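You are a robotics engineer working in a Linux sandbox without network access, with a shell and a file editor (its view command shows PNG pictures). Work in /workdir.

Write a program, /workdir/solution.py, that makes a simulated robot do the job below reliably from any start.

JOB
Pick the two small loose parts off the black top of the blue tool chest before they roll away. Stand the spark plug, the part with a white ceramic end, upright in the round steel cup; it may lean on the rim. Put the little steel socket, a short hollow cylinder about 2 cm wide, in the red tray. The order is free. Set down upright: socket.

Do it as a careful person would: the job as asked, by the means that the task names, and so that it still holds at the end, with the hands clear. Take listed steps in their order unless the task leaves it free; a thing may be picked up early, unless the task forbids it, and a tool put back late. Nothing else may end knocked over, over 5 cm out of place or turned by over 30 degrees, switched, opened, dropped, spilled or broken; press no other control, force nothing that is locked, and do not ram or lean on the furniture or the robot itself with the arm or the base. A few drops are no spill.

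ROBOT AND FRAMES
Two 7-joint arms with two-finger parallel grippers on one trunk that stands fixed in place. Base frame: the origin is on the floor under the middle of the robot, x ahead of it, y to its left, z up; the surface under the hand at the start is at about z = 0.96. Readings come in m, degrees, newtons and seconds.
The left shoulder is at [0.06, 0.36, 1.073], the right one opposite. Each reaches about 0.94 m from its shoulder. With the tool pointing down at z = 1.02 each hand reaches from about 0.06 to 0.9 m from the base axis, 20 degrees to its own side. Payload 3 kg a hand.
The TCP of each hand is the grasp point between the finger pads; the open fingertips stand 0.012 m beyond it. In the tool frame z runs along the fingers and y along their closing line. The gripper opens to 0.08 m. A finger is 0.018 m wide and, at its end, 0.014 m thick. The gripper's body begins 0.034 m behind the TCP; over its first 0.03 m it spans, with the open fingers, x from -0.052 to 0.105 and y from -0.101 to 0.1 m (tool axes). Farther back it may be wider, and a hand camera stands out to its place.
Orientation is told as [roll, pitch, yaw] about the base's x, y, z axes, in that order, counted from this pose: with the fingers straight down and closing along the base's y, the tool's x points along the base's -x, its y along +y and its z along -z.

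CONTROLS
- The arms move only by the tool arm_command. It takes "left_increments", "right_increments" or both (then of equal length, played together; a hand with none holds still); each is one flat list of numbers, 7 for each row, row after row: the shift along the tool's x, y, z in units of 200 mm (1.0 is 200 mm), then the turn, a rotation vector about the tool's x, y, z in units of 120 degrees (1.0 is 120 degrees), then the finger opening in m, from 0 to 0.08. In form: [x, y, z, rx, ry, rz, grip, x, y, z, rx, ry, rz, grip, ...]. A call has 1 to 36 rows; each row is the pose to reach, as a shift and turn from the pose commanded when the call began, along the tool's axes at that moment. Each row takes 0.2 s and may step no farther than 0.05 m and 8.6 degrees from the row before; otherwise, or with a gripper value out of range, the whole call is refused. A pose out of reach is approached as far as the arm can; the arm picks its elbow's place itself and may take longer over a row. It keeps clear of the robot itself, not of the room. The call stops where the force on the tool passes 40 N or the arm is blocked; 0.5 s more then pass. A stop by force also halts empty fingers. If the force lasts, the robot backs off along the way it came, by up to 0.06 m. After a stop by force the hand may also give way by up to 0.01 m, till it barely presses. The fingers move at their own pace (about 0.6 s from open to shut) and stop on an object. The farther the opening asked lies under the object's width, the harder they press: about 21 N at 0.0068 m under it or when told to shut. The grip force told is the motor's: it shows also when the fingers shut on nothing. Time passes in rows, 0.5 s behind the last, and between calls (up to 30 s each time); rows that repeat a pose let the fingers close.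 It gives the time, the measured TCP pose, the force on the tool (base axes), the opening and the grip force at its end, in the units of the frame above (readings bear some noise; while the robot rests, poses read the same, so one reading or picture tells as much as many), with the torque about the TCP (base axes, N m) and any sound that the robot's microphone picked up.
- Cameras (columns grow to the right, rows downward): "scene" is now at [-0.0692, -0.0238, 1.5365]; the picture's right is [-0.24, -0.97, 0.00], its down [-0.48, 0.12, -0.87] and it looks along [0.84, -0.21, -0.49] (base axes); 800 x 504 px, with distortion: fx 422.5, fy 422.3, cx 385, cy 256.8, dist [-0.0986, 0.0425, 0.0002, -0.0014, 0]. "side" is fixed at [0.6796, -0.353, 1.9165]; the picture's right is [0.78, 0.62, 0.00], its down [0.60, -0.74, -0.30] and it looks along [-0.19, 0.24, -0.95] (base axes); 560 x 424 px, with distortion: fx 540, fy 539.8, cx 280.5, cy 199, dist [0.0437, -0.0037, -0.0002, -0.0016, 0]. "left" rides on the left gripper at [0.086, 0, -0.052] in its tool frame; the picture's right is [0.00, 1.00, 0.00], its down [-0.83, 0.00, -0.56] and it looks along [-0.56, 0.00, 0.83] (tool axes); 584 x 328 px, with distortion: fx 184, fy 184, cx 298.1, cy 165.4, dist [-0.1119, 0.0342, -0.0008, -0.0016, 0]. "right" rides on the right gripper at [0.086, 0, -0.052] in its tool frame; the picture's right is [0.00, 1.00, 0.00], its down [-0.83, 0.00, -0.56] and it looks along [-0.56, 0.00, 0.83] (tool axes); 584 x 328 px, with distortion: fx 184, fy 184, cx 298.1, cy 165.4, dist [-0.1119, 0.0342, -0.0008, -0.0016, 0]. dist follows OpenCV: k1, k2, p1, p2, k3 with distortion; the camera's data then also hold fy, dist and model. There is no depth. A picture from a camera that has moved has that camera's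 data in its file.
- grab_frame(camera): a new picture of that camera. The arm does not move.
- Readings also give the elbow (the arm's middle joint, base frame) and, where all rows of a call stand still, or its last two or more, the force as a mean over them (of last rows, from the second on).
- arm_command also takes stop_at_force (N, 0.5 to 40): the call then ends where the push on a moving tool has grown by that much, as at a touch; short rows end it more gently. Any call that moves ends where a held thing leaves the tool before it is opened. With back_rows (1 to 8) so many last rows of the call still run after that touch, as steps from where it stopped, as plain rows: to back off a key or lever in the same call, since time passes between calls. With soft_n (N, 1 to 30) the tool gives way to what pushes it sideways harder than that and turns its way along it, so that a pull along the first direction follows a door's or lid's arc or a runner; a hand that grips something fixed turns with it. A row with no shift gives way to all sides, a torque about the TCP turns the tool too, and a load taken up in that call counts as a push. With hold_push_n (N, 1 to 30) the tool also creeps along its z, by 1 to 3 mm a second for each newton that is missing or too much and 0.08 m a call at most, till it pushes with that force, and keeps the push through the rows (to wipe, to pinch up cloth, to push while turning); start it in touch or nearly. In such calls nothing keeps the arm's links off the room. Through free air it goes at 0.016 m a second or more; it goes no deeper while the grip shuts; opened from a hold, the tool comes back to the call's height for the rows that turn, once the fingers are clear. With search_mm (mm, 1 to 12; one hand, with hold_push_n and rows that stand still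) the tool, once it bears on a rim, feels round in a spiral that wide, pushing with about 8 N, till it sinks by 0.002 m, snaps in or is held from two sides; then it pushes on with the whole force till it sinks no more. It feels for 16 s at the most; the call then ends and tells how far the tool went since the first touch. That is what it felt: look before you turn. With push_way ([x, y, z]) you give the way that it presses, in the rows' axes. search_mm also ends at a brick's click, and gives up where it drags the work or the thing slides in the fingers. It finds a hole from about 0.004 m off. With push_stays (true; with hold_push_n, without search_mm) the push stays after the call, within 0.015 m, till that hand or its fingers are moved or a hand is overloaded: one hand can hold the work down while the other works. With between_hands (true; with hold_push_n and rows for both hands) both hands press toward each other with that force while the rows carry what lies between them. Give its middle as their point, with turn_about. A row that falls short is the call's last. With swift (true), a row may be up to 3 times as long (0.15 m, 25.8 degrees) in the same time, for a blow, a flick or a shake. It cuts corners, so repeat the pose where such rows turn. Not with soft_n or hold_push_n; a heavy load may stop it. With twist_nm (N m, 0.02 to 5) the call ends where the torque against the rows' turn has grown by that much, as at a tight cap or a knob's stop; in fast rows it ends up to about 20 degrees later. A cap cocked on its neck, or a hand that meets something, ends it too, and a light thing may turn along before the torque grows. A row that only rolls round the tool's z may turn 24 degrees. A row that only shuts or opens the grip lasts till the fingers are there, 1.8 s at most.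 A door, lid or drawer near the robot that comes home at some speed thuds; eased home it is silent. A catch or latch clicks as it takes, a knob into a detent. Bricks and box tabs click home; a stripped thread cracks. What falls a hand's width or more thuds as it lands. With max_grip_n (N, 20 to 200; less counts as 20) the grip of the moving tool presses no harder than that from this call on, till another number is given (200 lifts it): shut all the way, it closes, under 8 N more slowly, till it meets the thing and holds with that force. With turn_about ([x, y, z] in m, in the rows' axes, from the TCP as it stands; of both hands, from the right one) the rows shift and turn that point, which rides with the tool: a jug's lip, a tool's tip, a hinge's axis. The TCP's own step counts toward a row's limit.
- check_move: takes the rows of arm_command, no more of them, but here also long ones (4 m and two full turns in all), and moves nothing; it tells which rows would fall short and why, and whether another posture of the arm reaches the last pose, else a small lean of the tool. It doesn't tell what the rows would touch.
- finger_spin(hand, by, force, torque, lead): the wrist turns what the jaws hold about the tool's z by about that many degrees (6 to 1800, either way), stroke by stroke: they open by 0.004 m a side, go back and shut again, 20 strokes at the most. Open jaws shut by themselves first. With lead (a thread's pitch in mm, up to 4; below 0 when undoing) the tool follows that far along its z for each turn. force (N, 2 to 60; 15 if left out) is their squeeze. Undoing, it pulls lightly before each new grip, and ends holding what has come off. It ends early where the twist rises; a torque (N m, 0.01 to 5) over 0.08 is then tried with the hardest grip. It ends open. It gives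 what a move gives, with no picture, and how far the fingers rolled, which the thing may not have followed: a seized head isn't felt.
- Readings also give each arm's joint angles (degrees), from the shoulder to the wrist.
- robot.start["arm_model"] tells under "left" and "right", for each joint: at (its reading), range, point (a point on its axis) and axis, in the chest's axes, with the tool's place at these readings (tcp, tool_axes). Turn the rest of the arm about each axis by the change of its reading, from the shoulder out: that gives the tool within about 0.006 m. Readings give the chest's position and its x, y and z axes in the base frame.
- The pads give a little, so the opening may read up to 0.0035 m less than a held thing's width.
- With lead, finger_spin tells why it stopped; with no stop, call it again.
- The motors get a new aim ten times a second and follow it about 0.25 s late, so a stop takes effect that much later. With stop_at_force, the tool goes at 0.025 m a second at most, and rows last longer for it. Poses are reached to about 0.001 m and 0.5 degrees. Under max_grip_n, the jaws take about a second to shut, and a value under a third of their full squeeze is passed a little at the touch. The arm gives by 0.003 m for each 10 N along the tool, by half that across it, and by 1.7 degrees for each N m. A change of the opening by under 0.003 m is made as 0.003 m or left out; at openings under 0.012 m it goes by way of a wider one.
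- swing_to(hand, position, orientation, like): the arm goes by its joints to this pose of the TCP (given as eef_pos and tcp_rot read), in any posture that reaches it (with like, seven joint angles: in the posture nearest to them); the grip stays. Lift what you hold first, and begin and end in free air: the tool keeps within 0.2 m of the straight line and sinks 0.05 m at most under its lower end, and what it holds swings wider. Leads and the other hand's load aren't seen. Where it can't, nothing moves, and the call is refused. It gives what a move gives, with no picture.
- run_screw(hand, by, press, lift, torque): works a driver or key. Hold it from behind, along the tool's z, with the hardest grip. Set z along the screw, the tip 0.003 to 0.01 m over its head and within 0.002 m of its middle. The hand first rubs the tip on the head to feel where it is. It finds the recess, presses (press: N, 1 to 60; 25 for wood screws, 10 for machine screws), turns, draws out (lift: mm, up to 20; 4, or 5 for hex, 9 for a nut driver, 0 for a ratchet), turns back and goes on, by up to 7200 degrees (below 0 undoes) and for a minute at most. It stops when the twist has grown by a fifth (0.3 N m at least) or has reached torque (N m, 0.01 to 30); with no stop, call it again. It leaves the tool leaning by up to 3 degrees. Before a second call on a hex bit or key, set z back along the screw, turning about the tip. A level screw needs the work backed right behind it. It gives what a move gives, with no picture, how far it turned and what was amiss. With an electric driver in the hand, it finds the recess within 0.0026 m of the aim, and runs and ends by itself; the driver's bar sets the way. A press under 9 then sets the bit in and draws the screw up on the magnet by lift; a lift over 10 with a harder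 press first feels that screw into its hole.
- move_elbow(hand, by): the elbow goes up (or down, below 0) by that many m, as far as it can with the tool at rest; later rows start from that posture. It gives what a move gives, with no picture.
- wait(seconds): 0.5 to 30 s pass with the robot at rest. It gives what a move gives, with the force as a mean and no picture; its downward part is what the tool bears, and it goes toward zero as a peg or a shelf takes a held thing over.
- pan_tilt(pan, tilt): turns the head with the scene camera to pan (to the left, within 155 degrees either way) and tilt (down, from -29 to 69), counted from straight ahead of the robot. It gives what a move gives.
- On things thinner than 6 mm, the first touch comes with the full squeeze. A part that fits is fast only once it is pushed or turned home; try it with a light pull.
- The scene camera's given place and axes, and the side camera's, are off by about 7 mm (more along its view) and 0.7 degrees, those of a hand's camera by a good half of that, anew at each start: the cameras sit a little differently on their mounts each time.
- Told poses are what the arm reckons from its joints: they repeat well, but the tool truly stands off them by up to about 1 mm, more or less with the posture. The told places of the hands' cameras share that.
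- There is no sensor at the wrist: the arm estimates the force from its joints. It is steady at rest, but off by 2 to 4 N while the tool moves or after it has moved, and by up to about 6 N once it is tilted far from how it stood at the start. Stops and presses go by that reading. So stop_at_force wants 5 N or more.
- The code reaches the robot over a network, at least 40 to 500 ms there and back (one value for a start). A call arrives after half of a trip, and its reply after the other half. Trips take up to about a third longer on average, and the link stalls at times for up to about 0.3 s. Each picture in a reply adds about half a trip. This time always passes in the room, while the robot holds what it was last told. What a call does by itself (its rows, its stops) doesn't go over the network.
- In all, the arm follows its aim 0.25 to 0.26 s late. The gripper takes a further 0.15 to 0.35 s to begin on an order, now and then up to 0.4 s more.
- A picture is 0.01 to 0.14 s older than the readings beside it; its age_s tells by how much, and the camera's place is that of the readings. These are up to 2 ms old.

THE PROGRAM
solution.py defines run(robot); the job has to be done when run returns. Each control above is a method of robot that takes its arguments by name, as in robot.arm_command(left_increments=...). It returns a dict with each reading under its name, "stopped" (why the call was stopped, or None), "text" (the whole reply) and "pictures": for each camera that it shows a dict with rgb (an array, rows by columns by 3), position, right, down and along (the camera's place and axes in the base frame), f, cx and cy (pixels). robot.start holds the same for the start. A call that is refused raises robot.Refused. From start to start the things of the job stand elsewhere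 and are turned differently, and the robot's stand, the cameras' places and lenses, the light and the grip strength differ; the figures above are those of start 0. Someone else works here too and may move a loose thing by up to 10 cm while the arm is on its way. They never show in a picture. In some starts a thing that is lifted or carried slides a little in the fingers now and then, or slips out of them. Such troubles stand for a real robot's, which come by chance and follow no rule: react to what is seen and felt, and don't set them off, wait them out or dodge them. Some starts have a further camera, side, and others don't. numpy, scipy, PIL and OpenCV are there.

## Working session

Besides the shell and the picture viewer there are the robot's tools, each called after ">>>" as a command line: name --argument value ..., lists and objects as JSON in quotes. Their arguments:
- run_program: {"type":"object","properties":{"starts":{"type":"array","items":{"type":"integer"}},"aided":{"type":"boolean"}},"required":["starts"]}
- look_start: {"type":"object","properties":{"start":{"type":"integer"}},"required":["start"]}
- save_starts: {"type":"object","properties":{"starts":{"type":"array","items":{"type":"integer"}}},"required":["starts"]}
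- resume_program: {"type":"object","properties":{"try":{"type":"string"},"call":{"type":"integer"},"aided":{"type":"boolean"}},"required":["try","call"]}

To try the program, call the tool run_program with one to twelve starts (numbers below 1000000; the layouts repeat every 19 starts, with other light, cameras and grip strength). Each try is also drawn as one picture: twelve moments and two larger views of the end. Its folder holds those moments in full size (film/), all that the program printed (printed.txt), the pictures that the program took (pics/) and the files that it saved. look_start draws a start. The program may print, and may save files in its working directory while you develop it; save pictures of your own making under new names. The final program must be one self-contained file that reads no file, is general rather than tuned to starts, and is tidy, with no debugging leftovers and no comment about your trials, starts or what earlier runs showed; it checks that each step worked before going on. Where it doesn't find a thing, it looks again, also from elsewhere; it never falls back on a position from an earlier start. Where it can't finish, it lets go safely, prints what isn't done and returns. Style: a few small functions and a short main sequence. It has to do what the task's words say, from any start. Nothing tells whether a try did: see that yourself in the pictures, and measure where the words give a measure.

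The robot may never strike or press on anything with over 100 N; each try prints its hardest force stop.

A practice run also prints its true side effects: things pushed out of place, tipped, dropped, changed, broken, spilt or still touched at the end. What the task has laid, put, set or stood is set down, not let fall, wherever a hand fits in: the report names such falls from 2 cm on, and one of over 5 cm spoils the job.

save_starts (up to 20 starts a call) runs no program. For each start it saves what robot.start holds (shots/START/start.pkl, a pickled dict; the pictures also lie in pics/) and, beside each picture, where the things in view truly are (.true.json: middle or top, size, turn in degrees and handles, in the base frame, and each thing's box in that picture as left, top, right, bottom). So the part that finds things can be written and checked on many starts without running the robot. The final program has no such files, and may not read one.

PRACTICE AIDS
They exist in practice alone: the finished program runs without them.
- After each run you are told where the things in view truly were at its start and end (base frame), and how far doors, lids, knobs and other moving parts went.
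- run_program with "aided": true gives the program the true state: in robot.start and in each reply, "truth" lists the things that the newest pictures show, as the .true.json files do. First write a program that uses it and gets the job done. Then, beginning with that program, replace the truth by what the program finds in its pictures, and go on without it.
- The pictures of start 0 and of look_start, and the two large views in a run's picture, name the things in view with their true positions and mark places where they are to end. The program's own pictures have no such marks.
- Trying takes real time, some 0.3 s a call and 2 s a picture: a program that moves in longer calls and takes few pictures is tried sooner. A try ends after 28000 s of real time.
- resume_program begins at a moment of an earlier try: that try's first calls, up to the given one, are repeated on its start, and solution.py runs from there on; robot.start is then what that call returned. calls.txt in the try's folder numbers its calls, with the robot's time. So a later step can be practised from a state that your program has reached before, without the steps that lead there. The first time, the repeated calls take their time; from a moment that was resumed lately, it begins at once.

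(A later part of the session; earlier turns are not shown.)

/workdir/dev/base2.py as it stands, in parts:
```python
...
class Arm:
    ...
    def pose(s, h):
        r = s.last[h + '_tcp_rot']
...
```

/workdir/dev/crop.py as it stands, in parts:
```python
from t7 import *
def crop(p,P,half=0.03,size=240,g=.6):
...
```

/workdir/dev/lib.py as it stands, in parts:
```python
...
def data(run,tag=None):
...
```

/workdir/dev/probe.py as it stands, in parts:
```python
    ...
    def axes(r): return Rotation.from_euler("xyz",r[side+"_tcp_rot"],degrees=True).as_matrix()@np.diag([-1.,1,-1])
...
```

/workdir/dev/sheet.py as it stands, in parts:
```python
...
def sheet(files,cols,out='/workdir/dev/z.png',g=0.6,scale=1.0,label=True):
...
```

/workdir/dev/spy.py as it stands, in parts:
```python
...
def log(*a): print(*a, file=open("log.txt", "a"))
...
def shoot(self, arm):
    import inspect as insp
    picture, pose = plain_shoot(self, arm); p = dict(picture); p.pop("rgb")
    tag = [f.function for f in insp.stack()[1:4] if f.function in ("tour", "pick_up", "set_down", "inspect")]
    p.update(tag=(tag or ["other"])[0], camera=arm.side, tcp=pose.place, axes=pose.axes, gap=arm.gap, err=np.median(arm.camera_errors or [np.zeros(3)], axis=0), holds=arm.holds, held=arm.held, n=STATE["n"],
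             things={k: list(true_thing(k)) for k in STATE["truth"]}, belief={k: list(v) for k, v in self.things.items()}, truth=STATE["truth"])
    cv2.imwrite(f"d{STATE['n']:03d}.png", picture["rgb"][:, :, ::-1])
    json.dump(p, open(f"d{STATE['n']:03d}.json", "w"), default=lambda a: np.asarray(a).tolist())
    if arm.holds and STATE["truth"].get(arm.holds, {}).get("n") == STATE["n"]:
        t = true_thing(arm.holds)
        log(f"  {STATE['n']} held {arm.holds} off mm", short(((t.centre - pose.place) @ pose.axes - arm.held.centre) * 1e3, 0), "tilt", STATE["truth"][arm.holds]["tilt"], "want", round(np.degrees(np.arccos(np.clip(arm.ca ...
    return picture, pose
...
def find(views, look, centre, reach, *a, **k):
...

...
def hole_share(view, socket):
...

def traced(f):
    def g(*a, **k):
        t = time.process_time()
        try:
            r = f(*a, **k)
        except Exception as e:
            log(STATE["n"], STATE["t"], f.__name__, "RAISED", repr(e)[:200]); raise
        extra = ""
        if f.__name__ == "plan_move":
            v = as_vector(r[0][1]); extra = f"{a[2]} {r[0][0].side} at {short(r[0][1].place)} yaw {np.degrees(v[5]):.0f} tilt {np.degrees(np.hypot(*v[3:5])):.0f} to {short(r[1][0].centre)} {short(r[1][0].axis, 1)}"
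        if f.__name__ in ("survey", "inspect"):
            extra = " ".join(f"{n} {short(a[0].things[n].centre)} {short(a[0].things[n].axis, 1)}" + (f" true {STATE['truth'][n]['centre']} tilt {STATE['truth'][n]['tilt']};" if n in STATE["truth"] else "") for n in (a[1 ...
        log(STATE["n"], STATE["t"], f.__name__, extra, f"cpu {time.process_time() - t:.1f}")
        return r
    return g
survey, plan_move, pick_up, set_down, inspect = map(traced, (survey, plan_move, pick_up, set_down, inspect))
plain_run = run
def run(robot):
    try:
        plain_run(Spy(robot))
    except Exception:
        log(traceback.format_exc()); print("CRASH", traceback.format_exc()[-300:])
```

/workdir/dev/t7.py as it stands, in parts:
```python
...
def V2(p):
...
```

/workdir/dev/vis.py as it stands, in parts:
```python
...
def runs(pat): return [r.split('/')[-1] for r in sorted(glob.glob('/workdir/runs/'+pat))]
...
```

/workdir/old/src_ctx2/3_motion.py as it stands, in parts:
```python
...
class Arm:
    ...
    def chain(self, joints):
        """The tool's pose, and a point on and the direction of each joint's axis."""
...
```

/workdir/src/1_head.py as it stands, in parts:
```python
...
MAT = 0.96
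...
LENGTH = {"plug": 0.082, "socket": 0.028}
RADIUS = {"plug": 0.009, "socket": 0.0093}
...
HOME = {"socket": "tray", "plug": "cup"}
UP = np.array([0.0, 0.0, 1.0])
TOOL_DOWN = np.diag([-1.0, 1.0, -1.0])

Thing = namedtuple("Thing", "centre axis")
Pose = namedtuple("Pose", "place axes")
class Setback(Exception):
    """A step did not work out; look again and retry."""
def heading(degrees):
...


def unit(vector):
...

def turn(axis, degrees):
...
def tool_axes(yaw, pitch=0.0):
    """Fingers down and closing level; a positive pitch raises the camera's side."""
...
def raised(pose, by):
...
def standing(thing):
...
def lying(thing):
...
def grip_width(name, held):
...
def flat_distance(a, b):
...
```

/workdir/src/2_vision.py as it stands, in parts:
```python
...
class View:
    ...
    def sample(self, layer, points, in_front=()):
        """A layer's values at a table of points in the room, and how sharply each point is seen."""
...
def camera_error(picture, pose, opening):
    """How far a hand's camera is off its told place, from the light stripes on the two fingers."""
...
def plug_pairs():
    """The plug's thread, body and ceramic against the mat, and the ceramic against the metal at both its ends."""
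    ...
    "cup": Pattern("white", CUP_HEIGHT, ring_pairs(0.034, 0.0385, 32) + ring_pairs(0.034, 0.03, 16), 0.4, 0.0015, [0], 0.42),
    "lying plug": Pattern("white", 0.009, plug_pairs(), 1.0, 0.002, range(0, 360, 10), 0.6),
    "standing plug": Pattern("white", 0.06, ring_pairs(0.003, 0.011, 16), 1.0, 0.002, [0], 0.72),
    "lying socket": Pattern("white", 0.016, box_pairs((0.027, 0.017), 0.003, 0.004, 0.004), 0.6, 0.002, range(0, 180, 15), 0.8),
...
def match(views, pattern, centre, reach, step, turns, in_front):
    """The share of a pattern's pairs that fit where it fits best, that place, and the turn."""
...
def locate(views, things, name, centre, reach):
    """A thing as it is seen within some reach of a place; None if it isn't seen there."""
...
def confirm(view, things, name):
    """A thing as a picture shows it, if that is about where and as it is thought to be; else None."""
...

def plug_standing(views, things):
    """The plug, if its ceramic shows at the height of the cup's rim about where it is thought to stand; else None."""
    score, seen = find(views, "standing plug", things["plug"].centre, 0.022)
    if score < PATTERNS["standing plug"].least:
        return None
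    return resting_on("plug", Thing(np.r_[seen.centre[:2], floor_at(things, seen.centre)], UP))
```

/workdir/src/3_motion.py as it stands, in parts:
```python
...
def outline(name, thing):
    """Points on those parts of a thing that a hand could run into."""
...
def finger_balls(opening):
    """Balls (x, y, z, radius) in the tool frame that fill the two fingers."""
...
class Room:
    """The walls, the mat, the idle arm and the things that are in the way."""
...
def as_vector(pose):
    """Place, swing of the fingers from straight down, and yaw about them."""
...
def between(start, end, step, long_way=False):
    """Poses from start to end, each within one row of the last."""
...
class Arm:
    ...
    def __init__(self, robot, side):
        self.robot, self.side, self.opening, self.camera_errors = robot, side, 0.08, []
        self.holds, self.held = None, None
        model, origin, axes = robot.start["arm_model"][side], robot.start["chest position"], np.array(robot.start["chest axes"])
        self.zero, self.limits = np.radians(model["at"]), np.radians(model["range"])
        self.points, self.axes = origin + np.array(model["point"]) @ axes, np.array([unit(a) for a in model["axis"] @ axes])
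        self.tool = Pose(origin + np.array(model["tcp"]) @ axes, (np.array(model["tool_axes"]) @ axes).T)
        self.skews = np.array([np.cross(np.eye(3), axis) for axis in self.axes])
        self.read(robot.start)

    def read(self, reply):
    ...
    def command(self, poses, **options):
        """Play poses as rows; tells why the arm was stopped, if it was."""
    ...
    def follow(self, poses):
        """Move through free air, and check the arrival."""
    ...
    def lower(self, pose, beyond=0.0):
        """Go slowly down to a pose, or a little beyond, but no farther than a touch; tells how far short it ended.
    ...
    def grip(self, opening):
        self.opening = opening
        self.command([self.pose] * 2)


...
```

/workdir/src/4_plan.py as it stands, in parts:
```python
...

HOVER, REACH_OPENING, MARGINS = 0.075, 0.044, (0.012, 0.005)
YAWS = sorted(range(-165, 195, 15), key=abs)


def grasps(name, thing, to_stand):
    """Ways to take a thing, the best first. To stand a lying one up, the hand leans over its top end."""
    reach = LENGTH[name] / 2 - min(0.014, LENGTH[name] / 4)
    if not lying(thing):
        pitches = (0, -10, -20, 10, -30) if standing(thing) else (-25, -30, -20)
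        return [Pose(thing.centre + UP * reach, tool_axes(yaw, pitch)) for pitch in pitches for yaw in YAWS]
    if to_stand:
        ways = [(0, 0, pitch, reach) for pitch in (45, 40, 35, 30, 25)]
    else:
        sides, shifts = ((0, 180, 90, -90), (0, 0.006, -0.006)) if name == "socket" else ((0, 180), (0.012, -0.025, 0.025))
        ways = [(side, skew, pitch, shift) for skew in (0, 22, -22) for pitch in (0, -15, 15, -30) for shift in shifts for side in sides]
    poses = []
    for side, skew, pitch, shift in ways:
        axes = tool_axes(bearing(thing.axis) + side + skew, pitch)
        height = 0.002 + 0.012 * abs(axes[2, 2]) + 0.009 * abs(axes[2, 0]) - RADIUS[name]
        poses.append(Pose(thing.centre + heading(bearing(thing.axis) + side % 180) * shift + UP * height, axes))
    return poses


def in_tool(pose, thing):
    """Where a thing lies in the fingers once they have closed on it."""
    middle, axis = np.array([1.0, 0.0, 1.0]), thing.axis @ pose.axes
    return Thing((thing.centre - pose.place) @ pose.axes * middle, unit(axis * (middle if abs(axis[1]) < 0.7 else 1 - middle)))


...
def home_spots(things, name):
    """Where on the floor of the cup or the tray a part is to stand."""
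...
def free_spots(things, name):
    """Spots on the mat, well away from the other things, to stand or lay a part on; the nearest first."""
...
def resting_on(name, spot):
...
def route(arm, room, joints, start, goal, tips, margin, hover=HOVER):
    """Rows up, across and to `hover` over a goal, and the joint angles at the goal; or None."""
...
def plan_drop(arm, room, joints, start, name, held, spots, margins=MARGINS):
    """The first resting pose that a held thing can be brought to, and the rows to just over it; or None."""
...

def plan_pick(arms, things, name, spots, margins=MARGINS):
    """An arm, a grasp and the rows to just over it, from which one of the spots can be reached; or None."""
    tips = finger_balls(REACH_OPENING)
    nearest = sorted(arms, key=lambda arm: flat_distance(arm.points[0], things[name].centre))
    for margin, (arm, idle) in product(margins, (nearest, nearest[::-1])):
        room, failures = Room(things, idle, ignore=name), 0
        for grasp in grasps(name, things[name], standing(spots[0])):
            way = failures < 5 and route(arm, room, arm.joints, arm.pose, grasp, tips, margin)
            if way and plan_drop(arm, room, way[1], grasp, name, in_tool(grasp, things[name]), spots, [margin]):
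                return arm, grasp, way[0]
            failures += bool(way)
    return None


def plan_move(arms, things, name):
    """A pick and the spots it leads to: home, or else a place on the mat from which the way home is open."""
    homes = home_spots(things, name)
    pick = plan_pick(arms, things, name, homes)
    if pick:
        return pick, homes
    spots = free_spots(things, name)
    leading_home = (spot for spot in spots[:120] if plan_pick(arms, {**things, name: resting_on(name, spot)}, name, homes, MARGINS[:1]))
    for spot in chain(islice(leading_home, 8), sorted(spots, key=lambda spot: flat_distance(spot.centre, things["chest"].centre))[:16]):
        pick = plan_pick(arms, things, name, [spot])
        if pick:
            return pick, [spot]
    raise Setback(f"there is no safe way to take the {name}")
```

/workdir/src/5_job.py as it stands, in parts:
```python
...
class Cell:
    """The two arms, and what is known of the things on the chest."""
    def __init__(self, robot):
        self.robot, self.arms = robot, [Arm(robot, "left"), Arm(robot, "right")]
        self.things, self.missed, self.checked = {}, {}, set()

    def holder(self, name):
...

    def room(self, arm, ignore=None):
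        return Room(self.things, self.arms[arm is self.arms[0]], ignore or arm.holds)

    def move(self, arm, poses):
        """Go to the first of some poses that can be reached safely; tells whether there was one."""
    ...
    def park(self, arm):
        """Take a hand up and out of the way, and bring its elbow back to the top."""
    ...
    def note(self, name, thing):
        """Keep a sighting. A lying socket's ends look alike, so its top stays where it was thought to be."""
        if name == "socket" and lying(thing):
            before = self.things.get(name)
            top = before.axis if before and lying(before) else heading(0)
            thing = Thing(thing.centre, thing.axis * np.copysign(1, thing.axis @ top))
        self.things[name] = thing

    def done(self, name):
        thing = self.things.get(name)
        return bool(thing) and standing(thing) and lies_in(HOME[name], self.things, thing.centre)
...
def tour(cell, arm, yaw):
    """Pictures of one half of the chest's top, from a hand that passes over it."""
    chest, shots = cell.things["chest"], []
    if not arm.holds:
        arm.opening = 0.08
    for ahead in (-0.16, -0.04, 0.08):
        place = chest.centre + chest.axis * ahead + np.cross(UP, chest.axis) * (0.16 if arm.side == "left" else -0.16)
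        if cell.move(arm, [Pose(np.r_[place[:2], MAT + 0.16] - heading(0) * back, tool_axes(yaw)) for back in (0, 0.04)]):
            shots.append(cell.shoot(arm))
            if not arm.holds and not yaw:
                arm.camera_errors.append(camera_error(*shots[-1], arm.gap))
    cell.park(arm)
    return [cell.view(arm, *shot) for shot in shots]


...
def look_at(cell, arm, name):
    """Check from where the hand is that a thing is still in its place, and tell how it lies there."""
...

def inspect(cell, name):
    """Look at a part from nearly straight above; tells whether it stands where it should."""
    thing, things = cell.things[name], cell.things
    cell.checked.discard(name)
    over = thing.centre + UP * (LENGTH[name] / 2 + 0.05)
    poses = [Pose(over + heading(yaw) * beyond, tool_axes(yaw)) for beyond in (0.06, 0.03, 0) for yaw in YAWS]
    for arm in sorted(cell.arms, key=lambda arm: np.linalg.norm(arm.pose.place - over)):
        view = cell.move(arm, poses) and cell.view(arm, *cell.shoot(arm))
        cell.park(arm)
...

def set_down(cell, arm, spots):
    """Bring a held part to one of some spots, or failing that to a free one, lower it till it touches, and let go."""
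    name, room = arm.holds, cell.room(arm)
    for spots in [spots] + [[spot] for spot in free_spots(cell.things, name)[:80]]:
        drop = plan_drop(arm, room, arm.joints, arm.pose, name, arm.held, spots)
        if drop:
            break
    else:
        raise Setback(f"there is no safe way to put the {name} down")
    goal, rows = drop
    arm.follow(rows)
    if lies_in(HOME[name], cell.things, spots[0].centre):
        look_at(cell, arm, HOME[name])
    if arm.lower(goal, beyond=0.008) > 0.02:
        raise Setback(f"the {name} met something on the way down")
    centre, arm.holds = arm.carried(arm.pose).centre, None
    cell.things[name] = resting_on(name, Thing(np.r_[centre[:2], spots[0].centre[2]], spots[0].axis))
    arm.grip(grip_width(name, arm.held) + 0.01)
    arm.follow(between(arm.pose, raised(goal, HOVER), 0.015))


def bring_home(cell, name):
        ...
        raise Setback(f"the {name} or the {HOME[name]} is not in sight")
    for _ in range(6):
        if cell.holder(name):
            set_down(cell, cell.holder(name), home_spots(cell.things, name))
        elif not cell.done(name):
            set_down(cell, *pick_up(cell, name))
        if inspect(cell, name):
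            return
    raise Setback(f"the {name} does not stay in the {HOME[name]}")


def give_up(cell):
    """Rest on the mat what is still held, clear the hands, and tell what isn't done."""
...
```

View /workdir/dev/z.png

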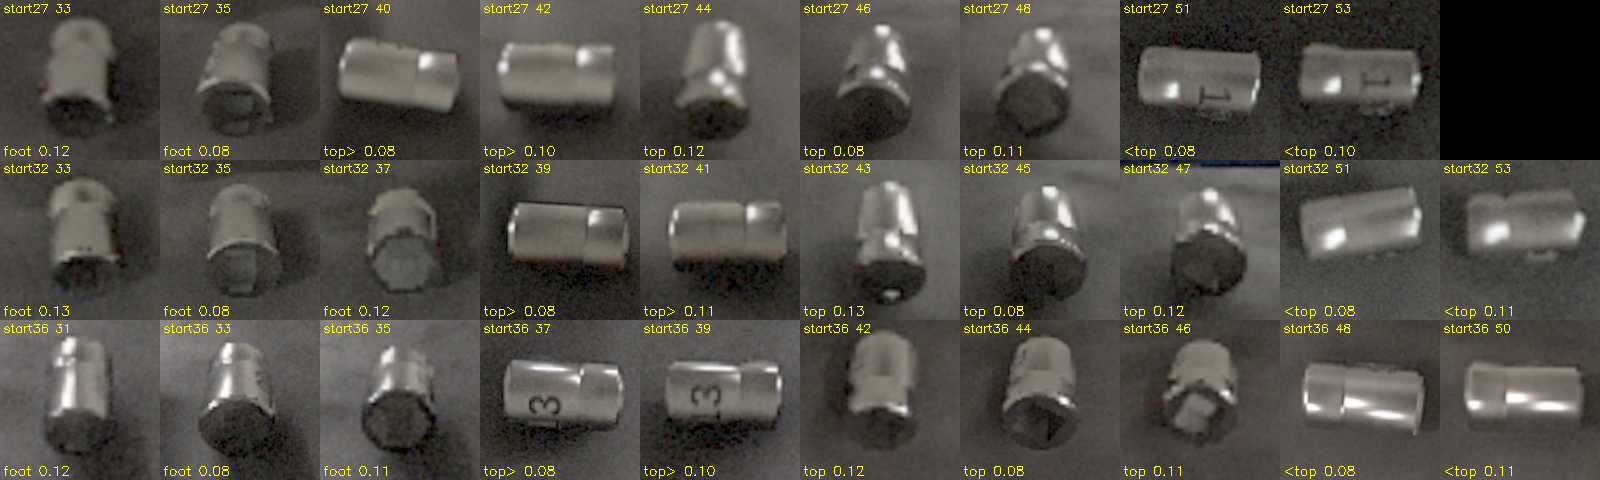

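```bash
cd /workdir/dev; cat > t10.py <<'EOF'
from crop import *
def profile(v,th):
    d=v.place-th.centre; face=unit(d-th.axis*(d@th.axis))
    around=np.array([turn(th.axis,a)@face for a in range(-55,56,10)])*.009
    s=np.arange(-40,41)*.00025
    w=v.sample('white',th.centre+around[:,None]+s[:,None]*th.axis)[0]
    return s,w
def steps(w):
    k=np.r_[-np.ones(4)/4,0,0,0,np.ones(4)/4]
    g=cv2.filter2D(w,-1,k[None].astype(np.float32),borderType=cv2.BORDER_REPLICATE)
    g=g-(np.roll(g,10,1)+np.roll(g,-10,1))/2
    return np.median(np.abs(g),0),np.mean(np.minimum(np.abs(g),.25),0)
def cases():
    for run in runs('018*')[:3]+runs('01[24]*')+runs('011_start28'):
        k=0; prev=None
        for p in data(run,'other,inspect'):
            t=p['truth'].get('socket')
            if not t or abs(t['tilt']-90)>3 or p['holds']: continue
            b=np.array(p['belief']['socket'][1]); v=V2(p); c=np.array(t['centre'])
            if abs(b[2])>.5 or np.linalg.norm(v.place-c)>.15: continue
            if p['tag']=='inspect': k+=1
            top=-b if k==1 else b
            th=locate([v],T(p),'socket',c,.012)
            if not th or not lying(th): yield run,p,v,None; continue
            yield run,p,v,Thing(th.centre,th.axis*np.sign(th.axis@top))
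if __name__=='__main__':
  out=[]
  for run,p,v,th in cases():
    if not th: print(run,p['n'],'none'); continue
    s,w=profile(v,th); res=[]
    for e in steps(w):
        foot=(s>-.0065)&(s<-.003); top=foot[::-1]
        res.append(f'{e[foot].max():.3f}@{s[foot][e[foot].argmax()]*1e3:.1f} vs {e[top].max():.3f} ratio {e[foot].max()/e[top].max():.1f}')
    print(run,p['n'],p['tag'],f'f{unit(v.place-th.centre)@th.axis:+.2f}',' | '.join(res))
EOF
python t10.py
```

```text
018_start27 29 inspect f+0.19 0.493@-4.8 vs 0.146 ratio 3.4 | 0.230@-4.5 vs 0.137 ratio 1.7
018_start27 33 other f+0.71 0.158@-3.3 vs 0.049 ratio 3.2 | 0.137@-3.3 vs 0.056 ratio 2.5
018_start27 35 other f+0.81 0.139@-4.8 vs 0.087 ratio 1.6 | 0.149@-4.5 vs 0.108 ratio 1.4
018_start27 40 other f-0.07 0.208@-4.5 vs 0.048 ratio 4.4 | 0.177@-4.2 vs 0.056 ratio 3.1
018_start27 42 other f-0.06 0.268@-6.0 vs 0.067 ratio 4.0 | 0.178@-5.8 vs 0.100 ratio 1.8
018_start27 44 other f-0.72 0.323@-5.0 vs 0.057 ratio 5.7 | 0.235@-5.0 vs 0.060 ratio 3.9
018_start27 46 none
018_start27 48 none
018_start27 51 other f+0.03 0.213@-4.5 vs 0.123 ratio 1.7 | 0.176@-5.0 vs 0.143 ratio 1.2
018_start27 53 other f+0.07 0.263@-4.5 vs 0.391 ratio 0.7 | 0.207@-4.2 vs 0.194 ratio 1.1
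018_start32 29 inspect f+0.22 0.454@-4.8 vs 0.085 ratio 5.4 | 0.197@-4.2 vs 0.112 ratio 1.8
018_start32 33 other f+0.71 0.290@-3.3 vs 0.044 ratio 6.6 | 0.189@-3.3 vs 0.074 ratio 2.5
018_start32 35 none
018_start32 37 other f+0.90 0.122@-6.0 vs 0.070 ratio 1.7 | 0.127@-6.0 vs 0.078 ratio 1.6
018_start32 39 other f-0.01 0.327@-4.8 vs 0.071 ratio 4.6 | 0.195@-4.5 vs 0.086 ratio 2.3
018_start32 41 other f-0.02 0.186@-4.8 vs 0.129 ratio 1.4 | 0.172@-5.0 vs 0.137 ratio 1.3
018_start32 43 none
018_start32 45 none
018_start32 47 none
018_start32 51 other f-0.07 0.127@-4.8 vs 0.066 ratio 1.9 | 0.152@-5.0 vs 0.091 ratio 1.7
018_start32 53 other f-0.10 0.165@-4.8 vs 0.105 ratio 1.6 | 0.160@-4.8 vs 0.118 ratio 1.4
018_start36 28 inspect f-0.04 0.219@-5.0 vs 0.095 ratio 2.3 | 0.188@-4.8 vs 0.089 ratio 2.1
018_start36 31 none
018_start36 33 none
018_start36 35 none
018_start36 37 other f-0.01 0.363@-5.2 vs 0.195 ratio 1.9 | 0.214@-3.8 vs 0.155 ratio 1.4
018_start36 39 other f-0.02 0.359@-4.2 vs 0.200 ratio 1.8 | 0.215@-4.0 vs 0.166 ratio 1.3
018_start36 42 other f-0.72 0.218@-4.5 vs 0.034 ratio 6.4 | 0.181@-4.5 vs 0.054 ratio 3.3
018_start36 44 other f-0.82 0.277@-5.8 vs 0.032 ratio 8.6 | 0.202@-6.2 vs 0.056 ratio 3.6
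018_start36 46 other f-0.90 0.054@-5.2 vs 0.088 ratio 0.6 | 0.066@-5.8 vs 0.087 ratio 0.8
018_start36 48 other f+0.02 0.259@-3.8 vs 0.074 ratio 3.5 | 0.169@-4.5 vs 0.087 ratio 1.9
018_start36 50 other f+0.02 0.144@-3.5 vs 0.051 ratio 2.8 | 0.157@-3.5 vs 0.080 ratio 2.0
012_start27 29 inspect f+0.19 0.435@-5.0 vs 0.124 ratio 3.5 | 0.230@-4.5 vs 0.135 ratio 1.7
012_start28 46 inspect f+0.13 0.359@-5.0 vs 0.116 ratio 3.1 | 0.188@-3.5 vs 0.097 ratio 1.9
014_start32 35 inspect f+0.28 0.275@-5.0 vs 0.061 ratio 4.5 | 0.195@-5.2 vs 0.054 ratio 3.6
014_start32 62 inspect f-0.22 0.391@-4.0 vs 0.109 ratio 3.6 | 0.227@-3.5 vs 0.117 ratio 1.9
014_start35 44 inspect f-0.06 0.209@-5.0 vs 0.039 ratio 5.4 | 0.158@-5.0 vs 0.046 ratio 3.4
014_start35 92 inspect f-0.18 0.365@-4.2 vs 0.139 ratio 2.6 | 0.207@-4.2 vs 0.149 ratio 1.4
014_start36 28 inspect f-0.03 0.189@-4.2 vs 0.094 ratio 2.0 | 0.169@-3.8 vs 0.105 ratio 1.6
014_start36 57 inspect f-0.14 0.570@-3.8 vs 0.159 ratio 3.6 | 0.248@-4.0 vs 0.156 ratio 1.6
014_start37 29 inspect f+0.16 0.464@-4.8 vs 0.069 ratio 6.8 | 0.236@-4.2 vs 0.087 ratio 2.7
011_start28 28 inspect f-0.03 0.171@-3.5 vs 0.058 ratio 3.0 | 0.146@-3.5 vs 0.074 ratio 2.0
```

```bash
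cd /workdir/dev; grep -n "survey\|RAISED" ../runs/014_start35/log.txt | cut -c1-200 | sed -n '4,7p'; grep "standing plug" ../runs/014_start35/find.txt | head -4; python - <<'EOF'
from crop import *
out=[]
def lab(im,t): cv2.putText(im,t,(3,155),0,0.45,(255,255,0)); return im
for run in runs('013*')+runs('014_start3[268]')+runs('012*'):
    ps=[p for p in data(run,'inspect') if flat_distance(T(p)['cup'].centre,p['tcp'])<.09 and flat_distance(T(p)['cup'].centre,T(p)['plug'].centre)<.03]
    for p in ps[:1]: out.append(lab(crop(p,T(p)['cup'].centre+UP*.03,.045,160,.6),f"{find([V2(p)],'standing plug',T(p)['cup'].centre,.022)[0]:.2f}"))
out=out[:10]
for full in (1,0):
  row=[]
  for run in ['014_start35','013_start5','012_start27']+(runs('013*') if not full else []):
    ps=[p for p in data(run,'tour') if (flat_distance(T(p)['cup'].centre,T(p)['plug'].centre)<.03)==full and p['camera']=='right']
    ps=sorted(ps,key=lambda p:np.linalg.norm(p['position']-T(p)['cup'].centre))
    for p in ps[:(4 if full else 1)]: row.append(lab(crop(p,T(p)['cup'].centre+UP*.03,.045,160,.6),f"{find([V2(p)],'standing plug',T(p)['cup'].centre,.022)[0]:.2f}"))
  out+=row[:10]
sheet(out,10)
EOF
```

```text
35:134 328.3 inspect RAISED Setback('the plug cannot be looked at')
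36:151 358.9 survey socket [0.682, 0.071, 0.978] [0.0, 0.0, 1.0] true [0.682, 0.07, 0.978] tilt 0; plug [0.735, 0.041, 0.973] [0.6, 0.8, 0.0] true [0.884, -0.193, 1.005] tilt 0; cpu 3.4
39:154 369.9 plan_move RAISED Setback('there is no safe way to take the plug')
40:154 369.9 pick_up RAISED Setback('there is no safe way to take the plug')
```

View /workdir/dev/z.png

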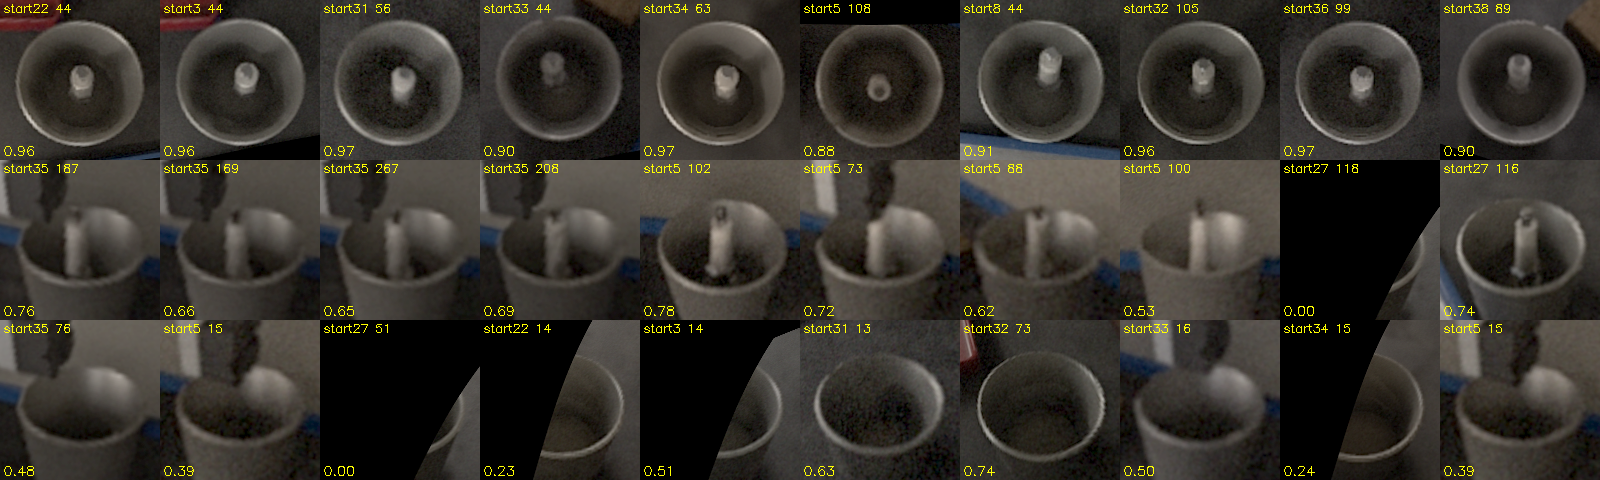

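```bash
cd /workdir; python - <<'EOF'
import glob,re,collections,numpy as np
S=collections.defaultdict(list)
for r in sorted(glob.glob('runs/01[0-48]_*')):
    if 'start39' in r: continue
    for l in open(r+'/find.txt'):
        m=re.match(r"(\d+) (\d+)v (.+) r([\d.]+) ([\d.-]+) \[.*?\] -?\d+ \('err', (\[.*?\]), 'tilt', (\d+)\)",l)
        if not m or int(m[2])<2 or float(m[4])<.2: continue
        e=np.hypot(*eval(m[6])); tilt=int(m[7]); look=m[3]
        ok=e<10 and (('lying' in look)==(60<tilt<120))
        S[look,ok].append((float(m[5]),r[5:],m[1]))
for k in sorted(S):
    v=sorted(S[k]); print(k,len(v),'median',v[len(v)//2][0],[(a,b[2:].replace('start',''),c) for a,b,c in (v[:4] if k[1] else v[-4:])])
EOF
```

```text
('block', True) 97 median 0.92 [(0.87, '4_38', '17'), (0.87, '4_38', '62'), (0.88, '4_38', '38'), (0.9, '0_27', '126')]
('cup', True) 100 median 0.85 [(0.42, '4_35', '17'), (0.46, '4_35', '228'), (0.47, '4_35', '209'), (0.48, '0_5', '122')]
('lying plug', np.False_) 13 median 0.66 [(0.67, '4_35', '288'), (0.68, '4_35', '151'), (0.68, '4_35', '209'), (0.68, '4_35', '228')]
('lying plug', True) 70 median 0.88 [(0.86, '3_8', '17'), (0.87, '0_27', '17'), (0.87, '0_27', '217'), (0.87, '2_27', '17')]
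('lying socket', np.False_) 81 median 0.69 [(0.92, '0_4', '37'), (0.92, '0_5', '163'), (0.92, '0_5', '64'), (0.94, '0_4', '128')]
('lying socket', True) 12 median 0.93 [(0.85, '4_37', '53'), (0.87, '2_27', '54'), (0.92, '4_37', '125'), (0.92, '4_37', '143')]
('standing plug', np.False_) 22 median 0.89 [(0.91, '0_5', '16'), (0.92, '0_4', '60'), (0.92, '0_5', '47'), (0.93, '0_4', '37')]
('standing plug', True) 1 median 0.82 [(0.82, '0_4', '183')]
('standing socket', np.False_) 12 median 0.54 [(0.55, '4_37', '175'), (0.55, '4_37', '93'), (0.57, '4_37', '53'), (0.59, '4_37', '192')]
('standing socket', True) 81 median 0.93 [(0.82, '3_32', '17'), (0.82, '8_32', '17'), (0.83, '0_5', '105'), (0.83, '4_32', '17')]
('tray', True) 97 median 0.95 [(0.93, '2_27', '121'), (0.94, '0_27', '156'), (0.94, '0_27', '187'), (0.94, '0_27', '217')]
```

```bash
cd /workdir; python - <<'EOF'
import glob,re,collections,numpy as np
rows=[]
for r in sorted(glob.glob('runs/01[2-48]_*')):
    if 'start39' in r: continue
    d=collections.defaultdict(dict)
    for l in open(r+'/find.txt'):
        m=re.match(r"(\d+) (\d+)v (.+) r([\d.]+) ([\d.-]+) \[.*?\] -?\d+ \('err', (\[.*?\]), 'tilt', (\d+)\)",l)
        if m and int(m[2])>1 and float(m[4])>.2: d[m[1]][m[3]]=(float(m[5]),round(np.hypot(*eval(m[6]))),int(m[7]))
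    for n,x in d.items():
        if 'lying socket' in x and x['lying socket'][0]>.75 and x['lying socket'][2]!=90: print(r[5:],n,x['lying socket'],x['standing socket'])
    print(r[5:],'cup',[x['cup'][:2] for x in d.values() if 'cup' in x][:3]) if min(x['cup'][0] for x in d.values() if 'cup' in x)<.75 else 0
EOF
```

```text
012_start27 121 (0.88, 2, 180) (1.0, 2, 180)
013_start33 cup [(0.61, 2)]
013_start5 cup [(0.55, 1), (0.53, 1)]
014_start35 77 (0.76, 87, 180) (0.99, 1, 180)
014_start35 cup [(0.42, 2), (0.52, 2), (0.51, 2)]
014_start38 cup [(0.74, 3), (0.75, 3), (0.73, 3)]
018_start40 17 (0.76, 11, 0) (0.93, 0, 0)
```

```bash
cd /workdir; python - <<'EOF'
p='src/2_vision.py'; s=open(p).read()
s=s.replace('plug_pairs(), 1.0, 0.002, range(0, 360, 10), 0.6)','plug_pairs(), 1.0, 0.002, range(0, 360, 10), 0.76)')
s=s.replace('1.0, 0.002, [0], 0.72)','1.0, 0.002, [0], 0.75)')
s=s.replace('''def plug_standing(''','''def step_ratio(view, socket):
    """How much plainer the step round a lying socket's body is on the supposed foot's side than on the top's."""
    towards = view.place - socket.centre
    face = unit(towards - socket.axis * (towards @ socket.axis)) * RADIUS["socket"]
    around = np.array([turn(socket.axis, a) @ face for a in range(-55, 56, 10)])
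    along = np.linspace(-0.01, 0.01, 81)
    white = view.sample("white", socket.centre + around[:, None] + along[:, None] * socket.axis)[0]
    slope = cv2.filter2D(white, -1, np.repeat([[-1.0, 0.0, 1.0]], (4, 3, 4), axis=1))
    steps = np.quantile(np.abs(2 * slope - np.roll(slope, 10, axis=1) - np.roll(slope, -10, axis=1)), 0.4, axis=0)
    return steps[np.abs(along + 0.0047) < 0.0018].max() / steps[np.abs(along - 0.0047) < 0.0018].max()


def plug_standing(''')
open(p,'w').write(s)

p='src/4_plan.py'; s=open(p).read()
s=s.replace('HOVER, REACH_OPENING, MARGINS = 0.075, 0.044, (0.012, 0.005)','HOVER, MARGINS = 0.075, (0.012, 0.005)')
s=s.replace('''YAWS = sorted(range(-165, 195, 15), key=abs)
''','''YAWS = sorted(range(-165, 195, 15), key=abs)
Pick = namedtuple("Pick", "arm grasp opening rows spots")
''')
s=s.replace('ways = [(0, 0, pitch, reach) for pitch in (45, 40, 35, 30, 25)]','ways = [(0, 0, pitch, reach - 0.002 * (name == "socket")) for pitch in (45, 40, 35, 30, 25)]')
s=s.replace('(0, 0.006, -0.006)) if name','(0, 0.006, -0.006, 0.01, -0.01)) if name')
s=s.replace('height = 0.002 + 0.012','height = 0.0015 + 0.012')
s=s.replace('''def in_tool(''','''def span(name, thing, grasp):
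    """How far the fingers have to be open to pass a thing."""
    across, along, _ = ((outline(name, thing) - grasp.place) @ grasp.axes).T
    return 2 * np.abs(along[np.abs(across) < 0.014]).max()


def in_tool(''')
a=s.index('def plan_pick(')
s=s[:a]+'''def plan_pick(arms, things, name, spots, margins=MARGINS):
    """A way to take a thing from which one of the spots can be reached, with nothing else between the fingers; or None."""
    nearest = sorted(arms, key=lambda arm: flat_distance(arm.points[0], things[name].centre))
    for margin, (arm, idle) in product(margins, (nearest, nearest[::-1])):
        room, failures = Room(things, idle, ignore=name), 0
        for grasp in grasps(name, things[name], standing(spots[0])):
            held, opening = in_tool(grasp, things[name]), span(name, things[name], grasp) + 2 * margin
            tips = np.vstack([finger_balls(opening), finger_balls(grip_width(name, held))])
            way = route(arm, room, arm.joints, arm.pose, grasp, tips, margin)
            if way and plan_drop(arm, room, way[1], grasp, name, held, spots, [margin]):
                return Pick(arm, grasp, opening, way[0], spots)
            failures += bool(way)
            if failures == 5:
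                break
    return None


def plan_move(arms, things, name):
    """A pick that leads home, or else to a place on the mat from which the way home is open."""
    homes, spots = home_spots(things, name), free_spots(things, name)
    leading_home = (spot for spot in spots[:120] if plan_pick(arms, {**things, name: resting_on(name, spot)}, name, homes, MARGINS[:1]))
    midmost = sorted(spots, key=lambda spot: flat_distance(spot.centre, things["chest"].centre))[:16]
    for goals in chain([homes], ([spot] for spot in chain(islice(leading_home, 8), midmost))):
        pick = plan_pick(arms, things, name, goals)
        if pick:
            return pick
    raise Setback(f"there is no safe way to take the {name}")
'''
open(p,'w').write(s)

p='src/1_head.py'; s=open(p).read()
s=s.replace('''TOOL_DOWN = np.diag([-1.0, 1.0, -1.0])
''','''TOOL_DOWN = np.diag([-1.0, 1.0, -1.0])
HAND_CAMERA = np.array([0.086, 0.0, -0.052])
''')
open(p,'w').write(s)

p='src/5_job.py'; s=open(p).read()
s=s.replace('self.things, self.missed, self.checked = {}, {}, set()','self.things, self.missed, self.handled, self.checked = {}, {}, set(), set()')
a=s.index('    for ahead in (-0.16, -0.04, 0.08):'); b=s.index('    cell.park(arm)\n    return [cell.view')
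s=s[:a]+'''    for ahead, height, pitch in ((-0.16, 0.16, 0), (-0.04, 0.16, 0), (0.08, 0.16, 0), (0.17, 0.2, -25)):
        place = chest.centre + chest.axis * ahead + np.cross(UP, chest.axis) * (0.16 if arm.side == "left" else -0.16)
        if cell.move(arm, [Pose(np.r_[place[:2], MAT + height] - heading(0) * back, tool_axes(yaw, pitch)) for back in (0, 0.04)]):
            shots.append(cell.shoot(arm))
            if not (arm.holds or yaw or pitch):
                arm.camera_errors.append(camera_error(*shots[-1], arm.gap))
'''+s[b:]
a=s.index('def inspect('); b=s.index('def set_down(')
s=s[:a]+'''def view_from_above(cell, place):
    """A close picture of a place from as nearly straight above as a hand can get."""
    poses = [Pose(place + UP * height - heading(yaw) * short - tool_axes(yaw, pitch) @ HAND_CAMERA, tool_axes(yaw, pitch))
             for height, short, pitch in ((0.1, 0.025, 0), (0.11, 0.045, -15), (0.12, 0.07, -30)) for yaw in YAWS]
    for arm in sorted(cell.arms, key=lambda arm: np.linalg.norm(arm.pose.place - place)):
        view = cell.move(arm, poses) and cell.view(arm, *cell.shoot(arm))
        cell.park(arm)
        if view:
            return view
    raise Setback("no hand can look there")


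def inspect(cell, name):
    """See how a part rests and which end of it is which; tells whether it stands where it should."""
    thing, things = cell.things[name], cell.things
    cell.checked.discard(name)
    view = view_from_above(cell, thing.centre + UP * LENGTH[name] / 2)
    thing = plug_standing([view], things) if name == "plug" and standing(thing) else locate([view], things, name, thing.centre, 0.03)
    if not thing:
        del things[name]
        raise Setback(f"the {name} is not where it was put")
    thing = cell.note(name, thing)
    if name == "socket" and (step_ratio(view, thing) < 0.8 if lying(thing) else hole_share(view, thing) < 0.45):
        things[name] = Thing(thing.centre, -thing.axis)
    if not cell.done(name):
        return False
    if not confirm(view, things, HOME[name]):
        raise Setback(f"the {HOME[name]} is not where it was")
    cell.checked.add(name)
    return True


def approach(cell, name):
    """Bring open fingers to just over a part, looking twice on the way; the pick, or None if it has to be planned anew."""
    pick = plan_move(cell.arms, cell.things, name)
    arm, planned = pick.arm, cell.things[name]
    if cell.other(arm).pose.place[2] < 1.2:
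        cell.park(cell.other(arm))
        return None
    arm.opening = pick.opening
    arm.follow(pick.rows)
    thing = cell.note(name, look_at(cell, arm, name))
    if flat_distance(thing.centre, planned.centre) > 0.005 or thing.axis @ planned.axis < 0.99:
        return None
    grasp = Pose(pick.grasp.place + thing.centre - planned.centre, pick.grasp.axes)
    arm.follow(between(arm.pose, raised(grasp, max(0.025, 0.06 - UP @ grasp.axes @ HAND_CAMERA)), 0.015))
    closer = look_at(cell, arm, name)
    if abs((closer.centre - thing.centre) @ grasp.axes[:, 1]) > 0.004:
        cell.note(name, closer)
        return None
    return pick._replace(grasp=grasp)


def pick_up(cell, name):
    """Take a part; tells with which arm, and the spots that it can go to next."""
    pick = next(filter(None, (approach(cell, name) for _ in range(5))), None)
    if not pick:
        raise Setback(f"the {name} does not lie still")
    arm, thing = pick.arm, cell.things[name]
    cell.handled.add(name)
    if arm.lower(pick.grasp) > 0.004:
        raise Setback(f"the fingers met something beside the {name}")
    arm.holds, arm.held = name, in_tool(pick.grasp, thing)
    if arm.grip(0.0) or arm.gap > span(name, thing, pick.grasp) + 0.003:
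        arm.holds = None
        arm.grip(pick.opening)
        raise Setback(f"the fingers closed on more than the {name}")
    return arm, pick.spots


'''+s[b:]
s=s.replace('''    def room(self, arm, ignore=None):
        return Room(self.things, self.arms[arm is self.arms[0]], ignore or arm.holds)
''','''    def other(self, arm):
        return self.arms[arm is self.arms[0]]

    def room(self, arm):
        return Room(self.things, self.other(arm), arm.holds)
''')
s=s.replace('''        self.things[name] = thing

    def done''','''        self.things[name] = thing
        return thing

    def done''')
a=s.index('    for _ in range(6):\n        if cell.holder(name)'); b=s.index('    raise Setback(f"the {name} does not stay')
s=s[:a]+'''    if cell.holder(name):
        set_down(cell, cell.holder(name), home_spots(cell.things, name))
    for _ in range(6):
        if (name in cell.handled or cell.done(name)) and inspect(cell, name):
            return
        set_down(cell, *pick_up(cell, name))
'''+s[b:]
a=s.index('def run(')
s=s[:a]+'''def run(robot):
    cell, order = Cell(robot), ["socket", "plug"]
    for _ in range(12):
        try:
            survey(cell)
            for name in order:
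                bring_home(cell, name)
            if inspect(cell, order[0]):
                print("The plug stands in the cup and the socket in the tray.")
                return
        except (Setback, robot.Refused) as trouble:
            print("Looking again:", trouble)
            order = sorted(order[::-1], key=lambda name: not cell.holder(name))
    give_up(cell)
'''
open(p,'w').write(s)
p='src/3_motion.py'; s=open(p).read()
s=s.replace('        self.command([self.pose] * 2)','        return self.command([self.pose] * 2)')
open(p,'w').write(s)
p='dev/spy.py'; s=open(p).read()
s=s.replace('''v = as_vector(r[0][1]); extra = f"{a[2]} {r[0][0].side} at {short(r[0][1].place)} yaw''','''v = as_vector(r.grasp); extra = f"{a[2]} {r.arm.side} at {short(r.grasp.place)} open {r.opening:.3f} yaw''').replace('{short(r[1][0].centre)} {short(r[1][0].axis, 1)}','{short(r.spots[0].centre)} {short(r.spots[0].axis, 1)}')
s=s.replace('insp.stack()[1:4]','insp.stack()[1:7]')
s=s.replace('''def traced(f):''','''plain_step = step_ratio
def step_ratio(view, socket):
    r = plain_step(view, socket); log(f"  step {r:.2f}"); return r

def traced(f):''')
open(p,'w').write(s)
EOF
cd dev; cat t6.py offline.py | head -70; python - <<'EOF'
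from t10 import *
print([round(float(step_ratio(v,th)),1) for run,p,v,th in cases() if th and abs(unit(v.place-th.centre)@th.axis)<.4])
EOF
```

```text
from offline import *
import multiprocessing as mp
def case(k):
    rng=np.random.default_rng(k); i=k%19; th=things_of(i); arms=arms_of(i); mode=sys.argv[1]; name='plug' if mode=='plug' else 'socket'
    c=th['chest'].centre
    if name=='plug': th['socket']=Thing(th['tray'].centre*[1,1,0]+[0,0,.978],UP)
    tree=cKDTree(np.vstack([outline(n,t) for n,t in th.items() if n!=name])[:,:2])
    while True:
        xy=c[:2]+rng.uniform(-1,1,2)*[.21,.32]; ax={'inv':-UP,'up':UP}.get(mode,heading(rng.uniform(0,360)))
        fl=MAT
        if mode=='tray': xy=th['tray'].centre[:2]+rng.uniform(-1,1,2)*.05
        if mode=='inv' and k%2: xy=th['tray'].centre[:2]
        fl=MAT+FLOOR*lies_in('tray',th,np.r_[xy,0])
        if mode=='tray' and fl==MAT: continue
        t=resting_on(name,Thing(np.r_[xy,fl],ax))
        if tree.query(outline(name,t)[:,:2])[0].min()>(.012 if mode=='up' else .003) and not lies_in('cup',th,t.centre): break
    th[name]=t
    d=tree.query(outline(name,t)[:,:2])[0].min()
    return f"{k} L{i} {(xy-c[:2]).round(2)} b{bearing(ax):.0f} near {d*1e3:.0f} "+trial(arms,th,name)
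if __name__=='__main__':
    with mp.Pool(2) as P:
        res=list(P.imap(case,range(int(sys.argv[2]))))
    ts=np.array([float(r.split()[-1][:-1]) for r in res])
    print('direct',sum('RELAY' not in r and 'NONE' not in r for r in res),'relay',sum('RELAY' in r for r in res),'none',sum('NONE' in r for r in res),'time',np.percentile(ts,[50,90,100]))
    for r,t in zip(res,ts):
        if 'NONE' in r or t>15 or len(sys.argv)>3: print(r)
from vis import *
class R: pass
def things_of(i):
    t=truth(i); p=np.array(t['spark plug']['centre'])
    return {'chest':Thing(np.r_[p[0],p[1]+.2,MAT],heading(0)),'plug':Thing(p,heading(0)),'cup':Thing(np.array(t['steel cup']['centre']),UP),
      'socket':Thing(np.array(t['three-eighths drive socket']['centre']),UP),'tray':Thing(np.array(t['red tray']['centre']),heading(t['red tray']['yaw'])),'block':Thing(p+[.139,.23,0],heading(90))}
def arms_of(i):
    r=R(); r.start=start(i); arms=[Arm(r,'left'),Arm(r,'right')]
    for a,p in zip(arms,([.45,.39,1.28],[.45,-.39,1.28])):
        g=Pose(np.array(p),tool_axes(0)); a.joints=a.track(np.radians([0,-29,0,116,0,92,0]),[g]*3)[-1]; a.pose=g
    return arms
def desc(p): 
    v=as_vector(p); return f'y{np.degrees(v[5]):.0f} t{np.degrees(np.hypot(*v[3:5])):.0f}'
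def trial(arms,th,name):
    t=time.time()
    try: (arm,g,rows),stop=plan_move(arms,th,name)
    except Setback: return f'{name} NONE {time.time()-t:.1f}s'
    t=time.time()-t; room=Room(th,arms[arm is arms[0]],name); q=arm.track(arm.joints,rows+between(rows[-1],g,.03))[-1]
    d=plan_drop(arm,room,q,g,name,in_tool(g,th[name]),[stop] if stop else home_spots(th,name))
    return f"{name} {arm.side[0]} {desc(g)} gap {room.hand_gap([g],finger_balls(REACH_OPENING)):.3f} -> {'RELAY ' if stop else ''}{desc(d[0])} {t:.1f}s"
if __name__=='__main__':
  for i in range(19):
    th=things_of(i); arms=arms_of(i); out=f'{i} '+trial(arms,th,'socket')
    th['socket']=Thing(th['tray'].centre*[1,1,0]+[0,0,.978],UP)
    print(out,'|',trial(arms,th,'plug'))
[3.1, 3.9, 3.2, 1.4, 1.0, 4.9, 5.1, 1.9, 1.4, 1.3, 2.4, 1.7, 2.4, 2.2, 2.5, 3.1, 2.4, 4.7, 5.9, 3.8, 3.3, 1.5, 3.2, 4.5, 2.2]
```

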